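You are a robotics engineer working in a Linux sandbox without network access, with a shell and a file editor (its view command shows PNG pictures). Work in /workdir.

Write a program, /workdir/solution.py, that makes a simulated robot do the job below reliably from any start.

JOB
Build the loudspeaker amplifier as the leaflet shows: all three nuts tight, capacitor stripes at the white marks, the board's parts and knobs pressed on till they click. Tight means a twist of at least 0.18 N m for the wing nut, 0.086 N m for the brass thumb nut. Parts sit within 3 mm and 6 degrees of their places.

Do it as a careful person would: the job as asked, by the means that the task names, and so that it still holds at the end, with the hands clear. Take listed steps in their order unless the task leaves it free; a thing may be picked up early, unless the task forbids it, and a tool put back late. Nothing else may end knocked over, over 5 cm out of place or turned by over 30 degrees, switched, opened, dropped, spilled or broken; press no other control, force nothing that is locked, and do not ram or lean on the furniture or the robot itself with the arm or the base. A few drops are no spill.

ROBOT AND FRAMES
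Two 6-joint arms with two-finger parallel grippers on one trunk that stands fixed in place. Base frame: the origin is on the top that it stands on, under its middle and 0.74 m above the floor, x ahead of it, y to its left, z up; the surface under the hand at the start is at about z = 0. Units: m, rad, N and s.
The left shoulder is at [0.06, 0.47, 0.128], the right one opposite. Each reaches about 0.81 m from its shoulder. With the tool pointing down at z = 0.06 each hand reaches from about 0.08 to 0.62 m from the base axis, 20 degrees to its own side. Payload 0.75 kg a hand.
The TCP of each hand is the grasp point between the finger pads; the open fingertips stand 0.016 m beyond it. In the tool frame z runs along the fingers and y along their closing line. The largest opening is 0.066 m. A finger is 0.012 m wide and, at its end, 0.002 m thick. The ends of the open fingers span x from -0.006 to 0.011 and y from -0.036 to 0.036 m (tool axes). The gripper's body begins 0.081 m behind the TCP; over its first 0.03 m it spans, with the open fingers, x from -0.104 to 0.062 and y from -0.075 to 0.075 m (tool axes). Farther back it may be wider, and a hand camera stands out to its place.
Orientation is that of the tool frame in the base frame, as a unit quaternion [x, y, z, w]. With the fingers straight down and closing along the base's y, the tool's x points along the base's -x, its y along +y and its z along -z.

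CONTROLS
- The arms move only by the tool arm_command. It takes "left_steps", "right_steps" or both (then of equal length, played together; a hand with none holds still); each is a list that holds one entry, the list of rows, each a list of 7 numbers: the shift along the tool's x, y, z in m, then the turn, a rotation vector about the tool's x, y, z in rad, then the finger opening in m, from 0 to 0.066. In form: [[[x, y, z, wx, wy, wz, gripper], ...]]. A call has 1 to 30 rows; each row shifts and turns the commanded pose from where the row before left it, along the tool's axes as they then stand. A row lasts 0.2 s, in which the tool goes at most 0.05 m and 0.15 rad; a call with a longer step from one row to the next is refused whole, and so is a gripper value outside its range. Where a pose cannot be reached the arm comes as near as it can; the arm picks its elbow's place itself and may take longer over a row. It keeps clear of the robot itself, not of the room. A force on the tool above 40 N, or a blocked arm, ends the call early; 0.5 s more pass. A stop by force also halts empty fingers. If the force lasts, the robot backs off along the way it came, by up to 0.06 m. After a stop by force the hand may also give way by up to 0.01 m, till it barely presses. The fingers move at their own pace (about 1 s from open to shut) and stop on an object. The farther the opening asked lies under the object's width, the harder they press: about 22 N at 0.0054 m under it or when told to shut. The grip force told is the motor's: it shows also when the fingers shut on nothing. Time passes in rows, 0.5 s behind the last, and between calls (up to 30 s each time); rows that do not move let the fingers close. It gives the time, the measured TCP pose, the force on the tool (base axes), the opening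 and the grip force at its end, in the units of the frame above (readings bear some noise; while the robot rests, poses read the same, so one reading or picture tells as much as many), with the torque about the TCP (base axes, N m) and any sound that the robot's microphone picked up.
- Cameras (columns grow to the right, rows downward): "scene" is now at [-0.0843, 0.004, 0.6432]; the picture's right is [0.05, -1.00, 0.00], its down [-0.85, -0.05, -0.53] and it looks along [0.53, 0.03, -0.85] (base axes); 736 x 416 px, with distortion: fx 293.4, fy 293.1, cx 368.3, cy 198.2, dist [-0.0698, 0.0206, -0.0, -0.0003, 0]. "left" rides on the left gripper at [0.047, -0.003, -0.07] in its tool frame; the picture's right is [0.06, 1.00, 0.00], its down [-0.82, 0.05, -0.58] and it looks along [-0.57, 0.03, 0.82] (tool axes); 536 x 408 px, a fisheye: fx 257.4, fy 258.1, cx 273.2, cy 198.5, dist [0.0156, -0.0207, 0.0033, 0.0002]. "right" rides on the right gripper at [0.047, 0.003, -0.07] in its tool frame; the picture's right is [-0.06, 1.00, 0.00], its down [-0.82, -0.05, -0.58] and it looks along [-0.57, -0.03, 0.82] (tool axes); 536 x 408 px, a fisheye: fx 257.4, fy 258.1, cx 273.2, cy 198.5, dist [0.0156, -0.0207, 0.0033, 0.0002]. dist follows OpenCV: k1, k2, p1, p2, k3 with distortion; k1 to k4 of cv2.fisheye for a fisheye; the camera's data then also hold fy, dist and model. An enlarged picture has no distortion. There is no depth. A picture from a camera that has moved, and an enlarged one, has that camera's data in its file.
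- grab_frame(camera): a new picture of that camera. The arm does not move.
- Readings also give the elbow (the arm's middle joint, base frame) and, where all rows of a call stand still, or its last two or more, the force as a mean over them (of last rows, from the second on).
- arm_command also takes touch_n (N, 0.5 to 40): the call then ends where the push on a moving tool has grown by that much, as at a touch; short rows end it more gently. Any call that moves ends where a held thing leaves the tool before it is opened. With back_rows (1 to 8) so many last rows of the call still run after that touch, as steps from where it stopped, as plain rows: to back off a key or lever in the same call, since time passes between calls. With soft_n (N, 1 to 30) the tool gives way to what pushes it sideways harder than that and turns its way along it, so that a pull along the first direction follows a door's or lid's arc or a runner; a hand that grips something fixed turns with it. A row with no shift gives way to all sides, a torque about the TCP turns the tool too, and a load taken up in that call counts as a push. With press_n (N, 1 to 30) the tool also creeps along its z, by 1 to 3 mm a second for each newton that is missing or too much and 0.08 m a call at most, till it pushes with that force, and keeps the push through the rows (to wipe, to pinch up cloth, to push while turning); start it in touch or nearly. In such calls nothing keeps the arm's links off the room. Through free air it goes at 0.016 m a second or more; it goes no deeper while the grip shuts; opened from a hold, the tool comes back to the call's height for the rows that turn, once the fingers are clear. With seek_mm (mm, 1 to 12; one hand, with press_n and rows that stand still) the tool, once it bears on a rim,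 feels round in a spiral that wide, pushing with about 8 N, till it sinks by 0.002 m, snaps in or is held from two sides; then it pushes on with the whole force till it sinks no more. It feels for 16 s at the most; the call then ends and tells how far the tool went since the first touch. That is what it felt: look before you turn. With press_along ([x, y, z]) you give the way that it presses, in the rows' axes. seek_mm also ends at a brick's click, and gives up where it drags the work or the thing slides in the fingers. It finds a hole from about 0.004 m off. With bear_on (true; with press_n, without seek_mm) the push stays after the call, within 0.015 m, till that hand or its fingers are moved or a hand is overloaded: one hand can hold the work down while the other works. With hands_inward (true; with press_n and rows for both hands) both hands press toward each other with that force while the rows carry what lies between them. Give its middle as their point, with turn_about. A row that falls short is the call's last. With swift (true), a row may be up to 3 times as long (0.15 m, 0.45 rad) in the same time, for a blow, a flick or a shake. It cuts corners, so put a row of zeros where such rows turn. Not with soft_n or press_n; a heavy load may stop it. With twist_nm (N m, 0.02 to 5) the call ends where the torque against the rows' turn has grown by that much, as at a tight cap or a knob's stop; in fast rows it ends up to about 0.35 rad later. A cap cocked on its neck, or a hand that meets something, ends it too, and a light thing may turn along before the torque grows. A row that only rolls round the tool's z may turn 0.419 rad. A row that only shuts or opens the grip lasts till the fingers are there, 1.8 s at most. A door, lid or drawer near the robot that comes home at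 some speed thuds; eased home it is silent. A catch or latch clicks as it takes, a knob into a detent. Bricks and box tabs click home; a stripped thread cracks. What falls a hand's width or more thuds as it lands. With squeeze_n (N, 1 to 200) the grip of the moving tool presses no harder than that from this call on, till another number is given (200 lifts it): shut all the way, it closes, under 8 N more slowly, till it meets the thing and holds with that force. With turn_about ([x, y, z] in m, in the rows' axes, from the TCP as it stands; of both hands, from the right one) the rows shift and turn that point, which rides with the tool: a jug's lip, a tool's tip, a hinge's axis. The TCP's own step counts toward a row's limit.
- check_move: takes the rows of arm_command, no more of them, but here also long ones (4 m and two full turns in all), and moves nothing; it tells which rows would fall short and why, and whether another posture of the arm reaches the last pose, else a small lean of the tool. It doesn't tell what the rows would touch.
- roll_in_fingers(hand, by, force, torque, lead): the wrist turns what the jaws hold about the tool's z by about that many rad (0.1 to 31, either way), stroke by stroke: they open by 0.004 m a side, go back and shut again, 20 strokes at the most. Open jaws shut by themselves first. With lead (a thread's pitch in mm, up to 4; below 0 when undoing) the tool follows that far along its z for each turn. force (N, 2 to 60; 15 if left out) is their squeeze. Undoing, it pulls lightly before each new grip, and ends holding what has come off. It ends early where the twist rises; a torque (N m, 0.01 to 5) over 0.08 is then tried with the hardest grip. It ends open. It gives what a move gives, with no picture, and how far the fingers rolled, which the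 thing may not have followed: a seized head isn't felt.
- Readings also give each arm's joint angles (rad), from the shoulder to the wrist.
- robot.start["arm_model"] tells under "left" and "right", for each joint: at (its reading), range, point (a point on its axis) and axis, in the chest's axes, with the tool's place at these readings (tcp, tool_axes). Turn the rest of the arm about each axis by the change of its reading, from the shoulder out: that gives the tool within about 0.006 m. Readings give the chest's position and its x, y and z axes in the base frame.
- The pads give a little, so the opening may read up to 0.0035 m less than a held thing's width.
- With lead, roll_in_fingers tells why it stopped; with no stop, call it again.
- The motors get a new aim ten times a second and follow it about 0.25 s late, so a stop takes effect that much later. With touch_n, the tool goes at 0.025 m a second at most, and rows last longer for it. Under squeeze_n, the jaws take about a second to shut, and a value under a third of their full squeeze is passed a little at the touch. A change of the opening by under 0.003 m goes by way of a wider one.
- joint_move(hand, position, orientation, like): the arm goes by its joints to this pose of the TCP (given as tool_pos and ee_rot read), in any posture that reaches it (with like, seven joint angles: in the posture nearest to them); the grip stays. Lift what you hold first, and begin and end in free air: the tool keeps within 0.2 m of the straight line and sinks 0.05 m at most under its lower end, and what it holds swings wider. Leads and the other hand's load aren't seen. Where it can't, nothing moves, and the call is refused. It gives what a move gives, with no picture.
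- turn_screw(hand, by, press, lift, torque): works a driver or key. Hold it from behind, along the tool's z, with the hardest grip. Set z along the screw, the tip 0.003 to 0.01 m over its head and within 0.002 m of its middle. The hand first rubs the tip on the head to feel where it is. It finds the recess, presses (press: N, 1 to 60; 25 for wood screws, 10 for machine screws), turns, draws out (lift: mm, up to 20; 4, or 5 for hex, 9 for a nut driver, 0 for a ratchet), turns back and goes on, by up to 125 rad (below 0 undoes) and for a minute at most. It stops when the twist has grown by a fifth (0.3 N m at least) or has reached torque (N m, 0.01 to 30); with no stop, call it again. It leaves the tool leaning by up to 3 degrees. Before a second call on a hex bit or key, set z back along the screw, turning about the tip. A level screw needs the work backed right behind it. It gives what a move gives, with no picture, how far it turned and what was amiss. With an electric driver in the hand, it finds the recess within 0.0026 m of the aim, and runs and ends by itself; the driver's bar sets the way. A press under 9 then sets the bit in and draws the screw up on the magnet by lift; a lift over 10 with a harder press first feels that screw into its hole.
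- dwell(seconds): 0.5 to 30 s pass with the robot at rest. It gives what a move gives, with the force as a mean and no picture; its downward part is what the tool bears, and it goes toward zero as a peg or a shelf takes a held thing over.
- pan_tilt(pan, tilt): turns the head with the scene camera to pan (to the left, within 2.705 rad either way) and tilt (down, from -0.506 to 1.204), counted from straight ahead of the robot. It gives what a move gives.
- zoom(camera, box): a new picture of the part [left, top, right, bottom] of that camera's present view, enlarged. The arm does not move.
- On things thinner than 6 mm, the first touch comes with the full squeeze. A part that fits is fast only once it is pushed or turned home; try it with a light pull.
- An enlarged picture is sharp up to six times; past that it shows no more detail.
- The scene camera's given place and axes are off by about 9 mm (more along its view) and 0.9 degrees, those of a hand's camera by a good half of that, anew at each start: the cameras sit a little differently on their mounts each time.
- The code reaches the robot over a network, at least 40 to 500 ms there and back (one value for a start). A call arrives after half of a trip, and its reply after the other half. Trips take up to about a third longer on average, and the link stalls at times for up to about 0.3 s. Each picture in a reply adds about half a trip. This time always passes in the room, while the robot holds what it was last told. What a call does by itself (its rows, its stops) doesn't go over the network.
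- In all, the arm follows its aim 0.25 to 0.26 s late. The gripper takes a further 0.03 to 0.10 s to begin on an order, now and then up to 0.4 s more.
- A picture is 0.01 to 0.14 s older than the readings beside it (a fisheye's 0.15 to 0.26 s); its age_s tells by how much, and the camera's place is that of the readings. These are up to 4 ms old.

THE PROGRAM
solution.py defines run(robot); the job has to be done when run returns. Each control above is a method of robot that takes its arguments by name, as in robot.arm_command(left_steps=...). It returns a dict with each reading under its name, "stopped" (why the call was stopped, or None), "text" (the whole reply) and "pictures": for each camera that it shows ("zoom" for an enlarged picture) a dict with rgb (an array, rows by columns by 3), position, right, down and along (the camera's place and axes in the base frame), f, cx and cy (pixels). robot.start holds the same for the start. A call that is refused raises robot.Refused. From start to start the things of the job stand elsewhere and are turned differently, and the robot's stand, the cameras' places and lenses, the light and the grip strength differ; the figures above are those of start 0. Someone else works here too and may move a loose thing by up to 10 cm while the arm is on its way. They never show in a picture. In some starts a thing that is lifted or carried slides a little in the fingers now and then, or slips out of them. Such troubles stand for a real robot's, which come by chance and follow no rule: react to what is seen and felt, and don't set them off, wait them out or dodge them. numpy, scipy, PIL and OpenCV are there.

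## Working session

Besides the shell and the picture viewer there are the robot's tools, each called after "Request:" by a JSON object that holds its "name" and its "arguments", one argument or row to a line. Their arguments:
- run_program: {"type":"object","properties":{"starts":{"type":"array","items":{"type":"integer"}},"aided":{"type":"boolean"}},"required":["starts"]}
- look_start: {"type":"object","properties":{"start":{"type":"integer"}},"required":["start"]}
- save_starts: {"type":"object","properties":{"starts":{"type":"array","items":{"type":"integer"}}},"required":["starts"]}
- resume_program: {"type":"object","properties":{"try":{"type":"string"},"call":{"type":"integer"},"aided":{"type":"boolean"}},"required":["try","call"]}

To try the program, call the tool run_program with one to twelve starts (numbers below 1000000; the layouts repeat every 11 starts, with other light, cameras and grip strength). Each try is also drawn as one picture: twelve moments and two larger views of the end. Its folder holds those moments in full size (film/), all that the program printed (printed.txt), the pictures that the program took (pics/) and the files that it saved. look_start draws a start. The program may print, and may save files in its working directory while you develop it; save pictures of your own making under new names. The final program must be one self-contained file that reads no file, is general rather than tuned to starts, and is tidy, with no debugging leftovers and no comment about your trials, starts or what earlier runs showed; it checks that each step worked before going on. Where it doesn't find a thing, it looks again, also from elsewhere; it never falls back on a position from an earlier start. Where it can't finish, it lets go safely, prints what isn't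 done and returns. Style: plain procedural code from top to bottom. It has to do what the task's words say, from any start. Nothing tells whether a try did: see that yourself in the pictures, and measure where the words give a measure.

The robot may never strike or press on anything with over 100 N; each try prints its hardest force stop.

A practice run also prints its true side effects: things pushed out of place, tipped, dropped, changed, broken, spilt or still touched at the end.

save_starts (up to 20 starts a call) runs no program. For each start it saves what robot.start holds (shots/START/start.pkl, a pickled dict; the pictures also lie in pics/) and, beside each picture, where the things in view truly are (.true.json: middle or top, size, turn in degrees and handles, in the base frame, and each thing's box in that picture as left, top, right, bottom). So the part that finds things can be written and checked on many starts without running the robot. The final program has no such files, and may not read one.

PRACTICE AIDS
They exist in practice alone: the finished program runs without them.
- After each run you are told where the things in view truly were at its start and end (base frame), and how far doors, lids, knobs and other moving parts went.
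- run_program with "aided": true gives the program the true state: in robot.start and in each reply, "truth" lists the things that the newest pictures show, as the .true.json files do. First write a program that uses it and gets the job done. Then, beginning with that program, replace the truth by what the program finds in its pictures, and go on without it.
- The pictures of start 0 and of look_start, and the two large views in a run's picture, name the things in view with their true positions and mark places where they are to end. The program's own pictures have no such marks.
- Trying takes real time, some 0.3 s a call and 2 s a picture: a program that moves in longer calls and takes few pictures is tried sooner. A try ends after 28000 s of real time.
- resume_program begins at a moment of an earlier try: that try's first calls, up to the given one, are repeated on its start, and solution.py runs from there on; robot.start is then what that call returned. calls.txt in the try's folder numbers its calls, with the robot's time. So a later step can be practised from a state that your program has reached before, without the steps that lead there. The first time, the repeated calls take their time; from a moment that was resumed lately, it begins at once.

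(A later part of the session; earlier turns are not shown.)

```bash
cd /workdir && sed -n 1770,2090p solution.py
```

```text
def around(hand, point, but=None):
    """What may hide or back a thing near this point in a hand's picture."""
    sunk = [(shape, raised(pose, -2 * MM)) for shape, pose in fixtures()[1:] + things_in_place(but)]
    return near(sunk, point, 0.05) + [fingers_of(hand)]


def look_at(hand, thing):
    """Fits a loose thing where it is expected in a hand's picture."""
    kind, pose = thing['kind'], thing['pose']
    shape, reach = SHAPES[kind], 0.008
    picture = hand_picture(hand, corners_of(shape, pose, reach))
    middle = moved(pose, shape['centre'])
    angles = np.arange(-90, 90, 12) if kind == 'wing nut' else [0] if PARTS[kind][2] == 0 and abs(pose[2, 2]) > 0.9 else [0, -6, 6]
    poses = [nudged(pose, np.r_[0, 0, 0, 0, 0, angle]) for angle in np.radians(angles)]
    belief = spread_about(middle, pose, (6, 6, 1.2), (3, 3, 10))
    found = best_fit(picture, kind, poses, reach, belief, around(hand, middle, thing), guesses=[pose])
    return found


def look_for(hand, thing):
    """Finds a loose thing where it is expected; if that leaves doubt, in any other way in which it could lie nearby."""
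    kind, expected, found = thing['kind'], thing['pose'], look_at(hand, thing)
    shape = SHAPES[kind]
    if found['score'] < (0.3 if kind in ('board', 'transformer', 'wing nut') else 0.45):
        picture = hand_picture(hand, corners_of(shape, expected, 0.03))
        others = around(hand, moved(expected, shape['centre']), thing)
        again = fit(picture, shape, found['pose'], spread(1, 1), others, (5, 3, 2))
        thing.update(pose=None, last=expected if thing['last'] is None else thing['last'])
        reach = 0.015 if again['score'] > 0.25 else 0.11
        rivals = find_kind(picture, kind, [fingers_of(hand)], moved(expected, shape['centre']), reach + shape['size'])
        thing['pose'] = expected
        if rivals and rivals[0]['score'] > again['score'] + 0.1:
            return rivals[0]
        if again['score'] > SURE_SCORE and not misses_at(kind, expected):
            return again
    if found['score'] < (0.33 if kind in ('pad', 'disc') else 0.22) / (1 + misses_at(kind, expected)):
        missed(thing)
    return found


def look_in_hand(hand):
    """Fits the held part between the fingers: as it was, slid down by its weight, or tipped over between the pads."""
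    held = ARMS[hand]['held']
    shape = SHAPES[held['kind']]
    picture = hand_picture(hand, corners_of(shape, tool_pose(hand) @ held['grip'], 0.005))
    picture['gain'] = 1.4 * picture['gain']
    tool, fingers = tool_pose(hand), [fingers_of(hand)]
    pose, pads = tool @ held['grip'], moved(tool, PAD_POINT)
    rough = facing(picture, moved(pose, shape['centre']), 1.5 * shape['size'] + 0.005, min(shape['size'] / 40, 0.4 * MM))
    leans = [np.arctan2(one[2, 0], one[2, 2]) for one in (tool, held['carried'])]
    trials = [('still', 0.0, tool, (0.6, 0.15, 0.12), 0.3)]
    trials += [('slid', 0.0, tool @ about_y(lean), (held['doubt'] / MM / 3, 0.15, 4), 0.5) for lean in leans[:1 + int(abs(wrapped(leans[0] - leans[1])) > 0.3)]]
    trials += [('tipped', tip, tool, (0.6, 0.15, 2), 12) for tip in np.radians([0, -25, 25, -55, 55, -85, 85])]
    best, best_merit = pose, 0.1
    for way, tip, axes, shifts, pitch in trials:
        if way == 'tipped' and best_merit > (0.3 if tip else 0.4 if held['doubt'] < PUSHED else 1):
            continue
        belief = spread_about(pads, pose, shifts, (0.3, pitch, 0.8), axes)
        start = shift(*pads) @ frame(rotation(tip * tool[:3, 1])) @ shift(*-pads) @ pose
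        found = fit(rough, shape, start, belief, fingers, (14, 10, 7, 5, 3), step=3)
        found = fit(picture, shape, found['pose'], belief, fingers, (6, 4, 3, 2), start)
        across, _, up = (found['pose'] - pose)[:3, 3] @ axes[:3, :3]
        if way == 'still':
            merit = found['score'] * np.exp(-0.1 * (across / held['doubt']) ** 2)
        elif held['doubt'] >= PUSHED or way == 'slid' and up < 0:
            merit = found['score'] * 0.8 - 0.02
        else:
            merit = found['score'] * 0.8 - (0.1 if way == 'slid' else 0.16)
        if merit > best_merit:
            best, best_merit = found['pose'], merit
    held.update(grip=inv(tool) @ best, carried=tool, doubt=LOOKED_AT if best is not pose else held['doubt'])


def look_at_seat(hand, carrier, seat):
    """Where a seat is for this arm, from a wide picture of what carries it, which is known anew from that."""
    shape, pose = SHAPES[carrier], pose_of(carrier)
    point = (pose @ seat)[:3, 3]
    picture = hand_picture(hand)
    others = [one for one in things_in_place() if one[0] is not shape] + [fingers_of(hand)] + held_by(hand)
    belief = spread_about(point, pose, (1.5, 1.5, 0.7), (0.15, 0.15, 0.5))
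    found = fit(picture, shape, pose, belief, others, (12, 9, 7, 5, 3, 2))
    if found['edges'] < 0.5:
        belief = spread_about(point, pose, (8, 8, 0.7), (0.15, 0.15, 3))
        wider = fit(picture, shape, pose, belief, others, (36, 28, 20, 14, 9, 7, 5, 3, 2))
        found = wider if wider['edges'] > found['edges'] + 0.05 else found
    if found['edges'] < 0.2:
        raise RuntimeError(f'the {carrier} is not where it was')
    follow_fixture('chassis' if carrier == 'board' else carrier, pose @ seat, found['pose'] @ seat)
    return found['pose'] @ seat


def look_at_seated(hand, thing):
    """Finds a part's seat, and how high the part stands over it (None if the part isn't there)."""
    kind = thing['kind']
    seat = look_at_seat(hand, STEPS[kind][0], thing['seat'])
    thing['pose'] = turned_like(seat, thing['pose']) if kind in NUTS else seat
    found = look_at(hand, thing)
    thing['pose'] = turned_like(seat, found['pose']) if kind in NUTS else seat
    sight = unit(moved(found['pose'], SHAPES[kind]['centre']) - (tool_pose(hand) @ ARMS[hand]['mount'])[:3, 3])
    off, rise = np.cross(sight, found['pose'][:3, 3] - seat[:3, 3]), np.cross(sight, UP)
    height = np.clip(off @ rise / (rise @ rise + 0.03), -3 * MM, entry_of(kind, thing['seat']))
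    least = 0.12 if thing['felt'] else 0.3 if kind in NUTS else 0.17
    return seat, height if found['score'] > least and norm(off - height * rise) < 3.5 * MM else None


def turned_like(pose, like):
    """The pose turned about its z so as to come nearest to another."""
    turn = pose[:3, :3].T @ like[:3, :3]
    return pose @ about_z(np.arctan2(turn[1, 0] - turn[0, 1], turn[0, 0] + turn[1, 1]))


def spun_like(kind, pose, like):
    """Of the poses that a part can't be told from, the one nearest to another."""
    if PARTS[kind][2] == 0:
        return turned_like(pose, like)
    return min((pose @ spin for spin in spins(kind)), key=lambda one: norm(twist_between(one, like)[3:]))


# ---------------------------------------------------------------- handling a part

def grips(hand, width):
    return -4.5 * MM < ARMS[hand]['width'] - width < 2 * MM


def missed(thing):
    WORLD['misses'].append((thing['kind'], thing['pose']))
    thing.update(pose=None, last=thing['pose'] if thing['last'] is None else thing['last'], tries=thing['tries'] + 3)
    raise RuntimeError(f'the {thing["kind"]} is not where it was')


def sits_as_planned(move):
    """Looks at the held part, and tells whether it sits in the fingers nearly as the move has it."""
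    thing, planned = move['thing'], inv(move['hold'])
    if ARMS[move['hand']]['width'] < SHUT:
        raise RuntimeError(f'the {thing["kind"]} has slipped out')
    look_in_hand(move['hand'])
    thing['grip'] = spun_like(thing['kind'], thing['grip'], planned)
    change = twist_between(planned, thing['grip'])
    return norm(change[:3]) < 5 * MM and norm(change[3:]) < 0.2


def take(move):
    """Picks a part up. Gives False if it lies or sits otherwise than the move was planned for."""
    hand, thing = move['hand'], move['thing']
    arm, kind = ARMS[hand], thing['kind']
    arm['opening'] = min(move['width'] + 2 * PLAY, WIDEST)
    travel(hand, raised(move['start'] @ move['hold'], HOVER), 2)
    thing.update(pose=move['start'], tries=thing['tries'] + 1)
    thing['pose'] = pose = spun_like(kind, look_for(hand, thing)['pose'], move['start'])
    change = twist_between(move['start'], pose)
    if norm(change[:3]) > 6 * MM or norm(change[3:]) > 0.2:
        return False
    arm['opening'] = min(move['width'] + PLAY, WIDEST)
    goal = (turned_like(pose, move['start']) if is_round(kind) else pose) @ move['hold']
    lower_onto(hand, goal, PAD_POINT, (0.022, 0.012, 0.005), 1.1 * MM)
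    if norm(miss_of(tool_pose(hand), goal, PAD_POINT)[:3]) > 4.5 * MM:
        thing['tries'] += 3
        raise RuntimeError(f'the fingers do not get round the {kind}')
    grip = inv(tool_pose(hand)) @ pose
    set_grip(hand, 0.0)
    if arm['width'] < SHUT:
        missed(thing)
    if not grips(hand, move['width']):
        raise RuntimeError(f'the fingers did not close on the {kind} as they should')
    middle = moved(grip, np.array(GRIPS[kind][0]) * MM)
    grip = shift(y=-middle[1]) @ grip
    thing.update(pose=None, last=pose, grip=grip, width=move['width'], carried=goal, doubt=JUST_TAKEN)
    arm['held'] = thing
    glide(hand, raised(goal, HOVER), 0.03, 2)
    return sits_as_planned(move)


def height_over(hand, seat):
    return (inv(seat) @ tool_pose(hand) @ ARMS[hand]['held']['grip'])[2, 3]


def bring(move, height):
    """Carries the held part to a height over its goal. Tells whether it still sits as planned."""
    travel(move['hand'], raised(move['goal'], height) @ inv(move['thing']['grip']), 2)
    return sits_as_planned(move)


def sink(hand, seat, level):
    """Lowers the held part to a level over a seat, or till it stays well behind. Gives the height that it gets to."""
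    start, first = tool_pose(hand), height_over(hand, seat)
    aim = height = first
    while aim > level and height - aim < 4 * MM:
        aim = max(level, aim - (9 * MM if aim == first else 6 * MM if first - aim < 15 * MM else 12 * MM))
        glide(hand, raised(start, aim - first), 0.01, 1, bearing=True)
        height = height_over(hand, seat)
    return height


def withdraw(hand, opening):
    """Takes the load off the hand, opens it and lifts it clear."""
    goal = raised(tool_pose(hand), HOVER)
    steer(hand, [ARMS[hand]['joints']])
    set_grip(hand, opening)
    for _ in range(3):
        glide(hand, goal, 0.03, 2)
        if tool_pose(hand)[2, 3] > goal[2, 3] - 5 * MM:
            break


def let_go(hand):
    thing, ARMS[hand]['held'] = ARMS[hand]['held'], None
    thing['pose'] = tool_pose(hand) @ thing['grip']
    withdraw(hand, thing['width'] + 0.7 * PLAY)


def set_down(move):
    """Rests the held part on a free spot or in its slot in the tray, to be taken in another grip."""
    hand, thing, goal = move['hand'], move['thing'], move['goal']
    if not bring(move, HOVER):
        return
    if move['slot']:
        goal = look_at_seat(hand, 'small tray', inv(WORLD['small tray']) @ goal)
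        if not thread_on(hand, goal, 6 * MM, 0):
            return fumble(hand)
        sink(hand, goal, -2 * MM)
    else:
        lower_onto(hand, raised(goal, 4 * MM) @ inv(thing['grip']), PAD_POINT, (0.012, 0.004), 3 * MM)
        sink(hand, frame(None, goal[:3, 3]), -3 * MM)
    let_go(hand)
    thing.update(pose=goal if move['slot'] else shift(*(thing['pose'] - goal)[:2, 3]) @ goal, last=goal, fumbles=0)
    thing['pose'] = look_for(hand, thing)['pose']


def lay_down(hand):
    """Puts the held part on the nearest free spot in whatever way it hangs."""
    thing = ARMS[hand]['held']
    shape = SHAPES[thing['kind']]
    for spot in sorted(free_spots(shape['size'], room(thing)), key=lambda spot: norm(spot - tool_pose(hand)[:3, 3])):
        pose = about_z(np.arctan2(*(spot - SHOULDERS[hand])[1::-1])) @ about_y(np.pi)
        lowest = min(moved(pose @ thing['grip'], shape['point'])[:, 2].min(), -0.017)
        pose = shift(*spot - [*moved(pose @ thing['grip'], shape['centre'])[:2], lowest]) @ pose
        if within_limits(hand, joints_for(hand, raised(pose, HOVER))):
            travel(hand, raised(pose, HOVER))
            sink(hand, frame(None, (pose @ thing['grip'])[:3, 3]), -2 * MM)
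            let_go(hand)
            thing.update(pose=None, last=thing['pose'], fumbles=0)
            return


def entry_of(kind, seat):
    """How far over its seat a part meets its guide; the plain studs are shorter than the threaded ones."""
    plain = kind == 'spacer' and (seat[0, 3] - BOARD_MIDDLE * MM) * seat[1, 3] < 0
    return (STEPS[kind][2] - 4 * plain) * MM


def offer(hand, seat, entry):
    """Lowers the held part onto the guide that begins so high over a seat. Gives the height that it gets to."""
    thing = ARMS[hand]['held']
    foot = moved(thing['grip'], (0, 0, SHAPES[thing['kind']]['low'][2]))
    lower_onto(hand, raised(seat, entry + 2.5 * MM) @ inv(thing['grip']), foot, (0.016, 0.009, 0.004), 0.7 * MM)
    height = sink(hand, seat, entry - 5.5 * MM)
    return height


def thread_on(hand, seat, entry, patience=PATIENCE):
    """Offers the held part to its bolt, stud or slot, and feels for it after so many fumbles. Tells whether it is on."""
    held = ARMS[hand]['held']
    feel = held['fumbles'] >= patience
    outward, sideways = np.array((-1.5, 0) if feel else OFFERS[held['offers'] % len(OFFERS)]) * MM
    held['offers'] += 1
    away = unit((seat[:3, 3] - SHOULDERS[hand]) * [1, 1, 0])
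    height = offer(hand, shift(*outward * away + sideways * np.cross(UP, away)) @ seat, entry)
    if height > entry - 2.5 * MM and feel:
        press(hand, 5, 3, seek_mm=3)
        if height_over(hand, seat) < entry - 2.5 * MM and patience:
            held['doubt'] = PUSHED
            look_in_hand(hand)
    place = inv(seat) @ tool_pose(hand) @ held['grip']
    return place[2, 3] < entry - 2.5 * MM and place[2, 2] > 0.95 and norm(place[:2, 3]) < max(4.5 * MM, 0.3 * SHAPES[held['kind']]['size'])


def click_on(hand, seat, entry):
    """Presses the held part on till it clicks, feeling for its holes if it stays on their rims. Tells whether it clicked."""
    WORLD['clicked'] = False
    offer(hand, seat, entry)
    for force, feel in ((6, False), (6, True), (10, False)):
        if not WORLD['clicked']:
            press(hand, force, 3 if feel else 10, **{'seek_mm': 4} if feel else {})
    return WORLD['clicked']


def fumble(hand):
    """Lifts a part that did not go on, for another try."""
    thing = ARMS[hand]['held']
    thing.update(fumbles=thing['fumbles'] + 1, doubt=PUSHED)
    steer(hand, [ARMS[hand]['joints']])
    glide(hand, raised(tool_pose(hand), 0.025), 0.03)


def put_on(move):
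    """Puts the held part on its seat and lets go; a nut gets its first turn."""
    hand, thing = move['hand'], move['thing']
    kind, carrier = thing['kind'], STEPS[thing['kind']][0]
    entry, clicks = entry_of(kind, move['seat']), carrier == 'board'
    if not bring(move, entry + 0.022):
        return
    seat = pose_of(carrier) @ move['seat'] if kind == 'board' else look_at_seat(hand, carrier, move['seat'])
    if not (click_on if clicks else thread_on)(hand, seat, entry):
        return fumble(hand)
    thing.update(seat=move['seat'], hand=hand, fast=0, felt=True, done=clicks, least=0.25,
                 over=inv(WORLD['chassis']) @ raised(seat @ inv(thing['grip']), HOVER))
    if kind in NUTS:
        joints, point = ARMS[hand]['joints'], moved(thing['grip'], (0, 0, 0))
        place = moved(tool_pose(hand), point)
        stroke(hand, raised(tool_pose(hand), -5 * MM), point, place, joints[5], min(joints[5] + 4, 2.1))
    elif not clicks:
        thing['fast'] = int(sink(hand, seat, -2 * MM) < 2.5 * MM)
    let_go(hand)
    thing['pose'] = turned_like(pose_of(carrier) @ move['seat'], thing['pose']) if kind in NUTS else pose_of(carrier) @ move['seat']


# ---------------------------------------------------------------- turning a nut

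def twist(hand, reply):
    return -read_pose(reply, hand)[:3, 2] @ reply[hand + '_wrist_torque']
```

```bash
cd /workdir && sed -n 2090,2313p solution.py; sed -n 1585,1600p solution.py
```

```text
def rolled_to(hand, pose, point, place, angle):
    """The readings for a pose with the hand rolled to an angle, and a point of it brought over a place by the wrist."""
    joints = np.r_[joints_for(hand, pose)[:5], angle]
    return by_wrist(hand, joints, point, np.r_[(place - moved(tool_pose(hand, joints), point))[:2], 0])


def stroke(hand, pose, point, place, start, end, torque=0.1):
    """Rolls the hand from one angle to another about a point of it, which stays over a place, or till the twist grows so much."""
    angles = np.linspace(start, end, int(abs(end - start) / 0.142) + 2)[1:]
    for part in np.array_split(angles, (len(angles) + 29) // 30):
        reply = steer(hand, [rolled_to(hand, pose, point, place, angle) for angle in part], twist_nm=torque)
        if reply['stopped']:
            break
    return reply


def stroke_start(hand, pose, length, thing):
    """The wrist's reading from which strokes of this length have the most room."""
    angles = np.arange(-2.55, 2.81, 0.1) - ARMS[hand]['offsets'][5]
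    joints = np.c_[np.tile(joints_for(hand, pose)[:5], (len(angles), 1)), angles]
    gap = gaps(hand, joints, BODY_BALLS, room(thing))[1][:, :len(BODY_BALLS)].min(1)
    starts = angles[angles + length + 0.7 < angles[-1]]
    rooms = [gap[(angles > start - 0.3) & (angles < start + length + 0.7)].min() for start in starts]
    return starts[np.argmax(np.array(rooms) - 1e-4 * starts)]


def tighten(hand, kind):
    """Turns on in small steps while the twist is high. Tells whether the nut is tight."""
    enough, slipping = NUTS[kind][2:]
    readings = []
    while len(readings) < 50 and ARMS[hand]['joints'][5] + ARMS[hand]['offsets'][5] < 2.9 and ARMS[hand]['width'] > 0.009:
        readings.append(twist(hand, roll(hand, 0.025, 2)))
        if readings[-1] > enough - 0.04:
            readings += [twist(hand, roll(hand, 0, 1)) for _ in range(3)]
        if len(readings) > 3 and np.mean(readings[-4:]) > enough or len(readings) > 15 and np.mean(readings[-12:]) > slipping:
            print(f'The {kind} resists a twist of {np.mean(readings[-4:]):.2f} N m.')
            return True
        if len(readings) > 4 and np.mean(readings[-5:]) < 0.085:
            break
    return False


def screw_down(hand, thing, seat, height):
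    """Comes down on a nut that is on its thread, runs it down stroke by stroke and tightens it.

    The trim makes up for the arm's drift from its command, and the pull of the gripped nut tells where that truly is.
    A thumb nut's twist is little more than the wrist's friction, so it has to prove tight in two grips running.
    """
    arm, kind = ARMS[hand], thing['kind']
    pitch, length = NUTS[kind][:2]
    opening = max(GRIPS[kind][1]) * MM + 1.2 * PLAY
    lean, trim, pulled, proofs = WORLD['chassis'] @ thing['over'], np.zeros(3), np.zeros(3), 0
    lean = shift(*-moved(lean, PAD_POINT * UP)) @ lean
    start = stroke_start(hand, shift(*moved(seat, (0, 0, 0.007))) @ lean, length, thing)
    wings = arm['joints'][5] + heading(inv(tool_pose(hand)) @ thing['pose'])
    for count in range(24):
        begin = start + ((wings - start + 0.3) % np.pi - 0.3) * (kind == 'wing nut')
        place = moved(seat, (0, 0, max(height + 0.006, 0.0075))) + pulled
        pose = shift(*place + trim * UP) @ lean
        set_grip(hand, opening)
        if count == 0:
            roll(hand, begin - arm['joints'][5], int(abs(begin - arm['joints'][5]) / 0.4) + 1)
            lower_onto(hand, tool_pose(hand, rolled_to(hand, pose, PAD_POINT, place, begin)), PAD_POINT, (0.022, 0.012, 0.005), 1.1 * MM)
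        elif stroke(hand, pose, PAD_POINT, place + trim, arm['joints'][5], begin, 0.3)['stopped']:
            break
        for _ in range(4):
            miss = place - moved(tool_pose(hand), PAD_POINT)
            trim = np.clip(trim + 0.6 * miss, -0.012, 0.012)
            pose = shift(*place + trim * UP) @ lean
            if norm(miss[:2]) < 2 * MM and abs(miss[2]) < 2.5 * MM and abs(begin - arm['joints'][5]) < 0.1:
                break
            steer(hand, [rolled_to(hand, pose, PAD_POINT, place + trim, begin)] * 2)
        free = moved(tool_pose(hand), PAD_POINT)
        set_grip(hand, 0.0)
        thing['felt'] = arm['width'] > (min(GRIPS[kind][1]) - 3) * MM
        if not thing['felt']:
            raise RuntimeError(f'the fingers slip off the {kind}')
        reply = stroke(hand, pose, PAD_POINT, place + trim, begin, start + length)
        wings = arm['joints'][5]
        height -= (wings - begin) * pitch * MM / (2 * np.pi)
        pulled = np.clip(0.85 * pulled + 0.45 * (moved(tool_pose(hand), PAD_POINT) - free), -0.004, 0.004) * [1, 1, 0]
        proofs = proofs + 1 if (reply['stopped'] or twist(hand, reply) > 0.1) and tighten(hand, kind) else 0
        if proofs > (kind == 'thumb nut'):
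            thing['fast'] += 1
            break
        if reply['stopped']:
            trim[:] = 0
    withdraw(hand, opening)


# ---------------------------------------------------------------- the job

# What ends a step early: a check that fails, or a picture or pose that nothing can be reckoned from.
TROUBLES = (RuntimeError, ValueError, IndexError, cv2.error)


def make_fast(thing):
    """Looks at a part that has been put on its seat, and counts it done or goes on with it. A nut that isn't seen is felt for."""
    hand, kind = thing['hand'], thing['kind']
    over = WORLD['chassis'] @ thing['over']
    if norm((tool_pose(hand) - over)[:3, 3]) > 0.012:
        travel(hand, over, 2)
    seat, height = look_at_seated(hand, thing)
    if height is None and kind in NUTS and thing['felt']:
        height = 3 * MM
    if height is None:
        thing.update(pose=None, last=seat, seat=None)
        raise RuntimeError(f'the {kind} has not stayed on its seat')
    if thing['fast'] > 1 or height < ((3 if thing['fast'] else -9) if kind in NUTS else 8 if thing['fast'] else 5) * MM:
        thing['done'] = True
    elif kind in NUTS:
        screw_down(hand, thing, seat, min(max(height, 0), entry_of(kind, thing['seat']) - 4 * MM))
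    else:
        thing.update(pose=raised(seat, height), seat=None)


def rescue(holder, things):
    """Brings a part for which there is no plan into the open."""
    if not holder:
        move = min((plan_rescue(thing) for thing in things), key=lambda move: move['cost'])
        if np.isinf(move['cost']):
            missed(move['thing'])
        take(move)
        holder = move['hand']
    if ARMS[holder]['held']:
        lay_down(holder)
        look_over()


def advance(kind):
    """Takes the next step towards filling a seat for this kind of part."""
    holder = next((hand for hand, arm in ARMS.items() if arm['held']), None)
    begun = [thing for thing in WORLD['things'] if thing['seat'] is not None and not thing['done']]
    known = [thing for thing in loose_things(kind) if thing['pose'] is not None]
    if begun:
        return make_fast(begun[0])
    if holder:
        move = plan(ARMS[holder]['held'], holder)
    elif known:
        move = min((plan(thing) for thing in known), key=lambda move: move['cost'])
    else:
        return hunt(loose_things(kind)[0])
    if np.isinf(move['cost']):
        return rescue(holder, known)
    if kind == 'board' and move['seat'] is not None and not holder:
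        travel(move['hand'], raised(move['goal'] @ move['hold'], HOVER), 2)
        look_at_seat(move['hand'], 'chassis', move['seat'])
    if holder or take(move):
        set_down(move) if move['seat'] is None else put_on(move)


def recover(kind):
    """After a trouble: lets go of what shouldn't be held, lifts the hands clear, looks over the bench and sees what is on a seat."""
    for hand, arm in ARMS.items():
        thing = arm['held']
        if thing:
            set_grip(hand, arm['opening'])
        if thing and (arm['width'] < SHUT or thing['seat'] is not None):
            arm['held'], thing['last'] = None, tool_pose(hand)
            thing['pose'] = None if thing['seat'] is None else pose_of(STEPS[thing['kind']][0]) @ thing['seat']
        if is_low(hand):
            withdraw(hand, 0.0 if arm['held'] else max(arm['opening'], arm['width'] + 0.7 * PLAY))
    look_over()
    for thing in loose_things(kind) if STEPS[kind][0] == 'chassis' else []:
        for seat in free_seats(kind) if thing['pose'] is not None else []:
            place = inv(WORLD['chassis'] @ seat) @ thing['pose']
            if norm(place[:2, 3]) < 4 * MM and abs(place[2, 2]) > 0.95 and kind in NUTS and 'over' in thing:
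                thing.update(seat=seat, felt=True)
            elif norm(place[:3, 3]) < 4 * MM and place[2, 2] > 0.95 and kind not in NUTS:
                thing.update(pose=WORLD['chassis'] @ seat, seat=seat, done=True)


def unfinished():
    return [kind for kind in STEPS if free_seats(kind)]


def build():
    """Goes through the leaflet's steps, back to one whose part has come off, and gives up on one only after many troubles."""
    steps, troubles, upset = [], [], False
    while unfinished():
        kind = unfinished()[0]
        steps.append(kind)
        if steps.count(kind) > 30 * PARTS[kind][0] or troubles.count(kind) > 6 + 2 * PARTS[kind][0]:
            raise RuntimeError(f'the {kind} does not go on')
        try:
            if upset:
                recover(kind)
            upset = False
            if free_seats(kind):
                advance(kind)
            if STEPS[kind][0] == 'board' and not free_seats(kind):
                inspect_board()
        except TROUBLES as trouble:
            print(f'Trouble with the {kind}: {trouble}')
            troubles.append(kind)
            upset = True


def stand_clear():
    for hand, arm in ARMS.items():
        if arm['held'] and arm['width'] > SHUT and arm['held']['seat'] is None:
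            lay_down(hand)
        elif is_low(hand):
            withdraw(hand, max(arm['opening'], arm['width'] + 0.7 * PLAY))
        park(hand)


def run(robot):
    wake(robot)
    try:
        survey()
        for hand in ARMS:
            find_mount(hand)
            calibrate(hand)
        build()
    except TROUBLES as trouble:
        print('Stopped:', trouble)
    try:
        stand_clear()
    except TROUBLES as trouble:
        print('The hands could not be parked:', trouble)
    print('Not done: ' + ', '.join(unfinished()) if unfinished() else 'The amplifier is built.')
PAD_POINT = np.array([3, 0, 12]) * MM
HOVER = 0.03
PLAY = 0.009
MOVE_COST = 1.5


def free_seats(kind):
    """The seats for this kind that are still empty, in the frame of what carries them."""
    taken = [thing['seat'] for thing in WORLD['things'] if thing['kind'] == kind and thing['done']]
    return [shift(*np.array(place) * MM) for place in STEPS[kind][1]
            if all(norm(seat[:2, 3] - np.array(place[:2]) * MM) > MM for seat in taken)]


def grasps(kind):
    """The ways to hold a part: the tool's poses in the part's frame, and the widths between the fingers."""
    point, widths, floor = GRIPS[kind]
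```

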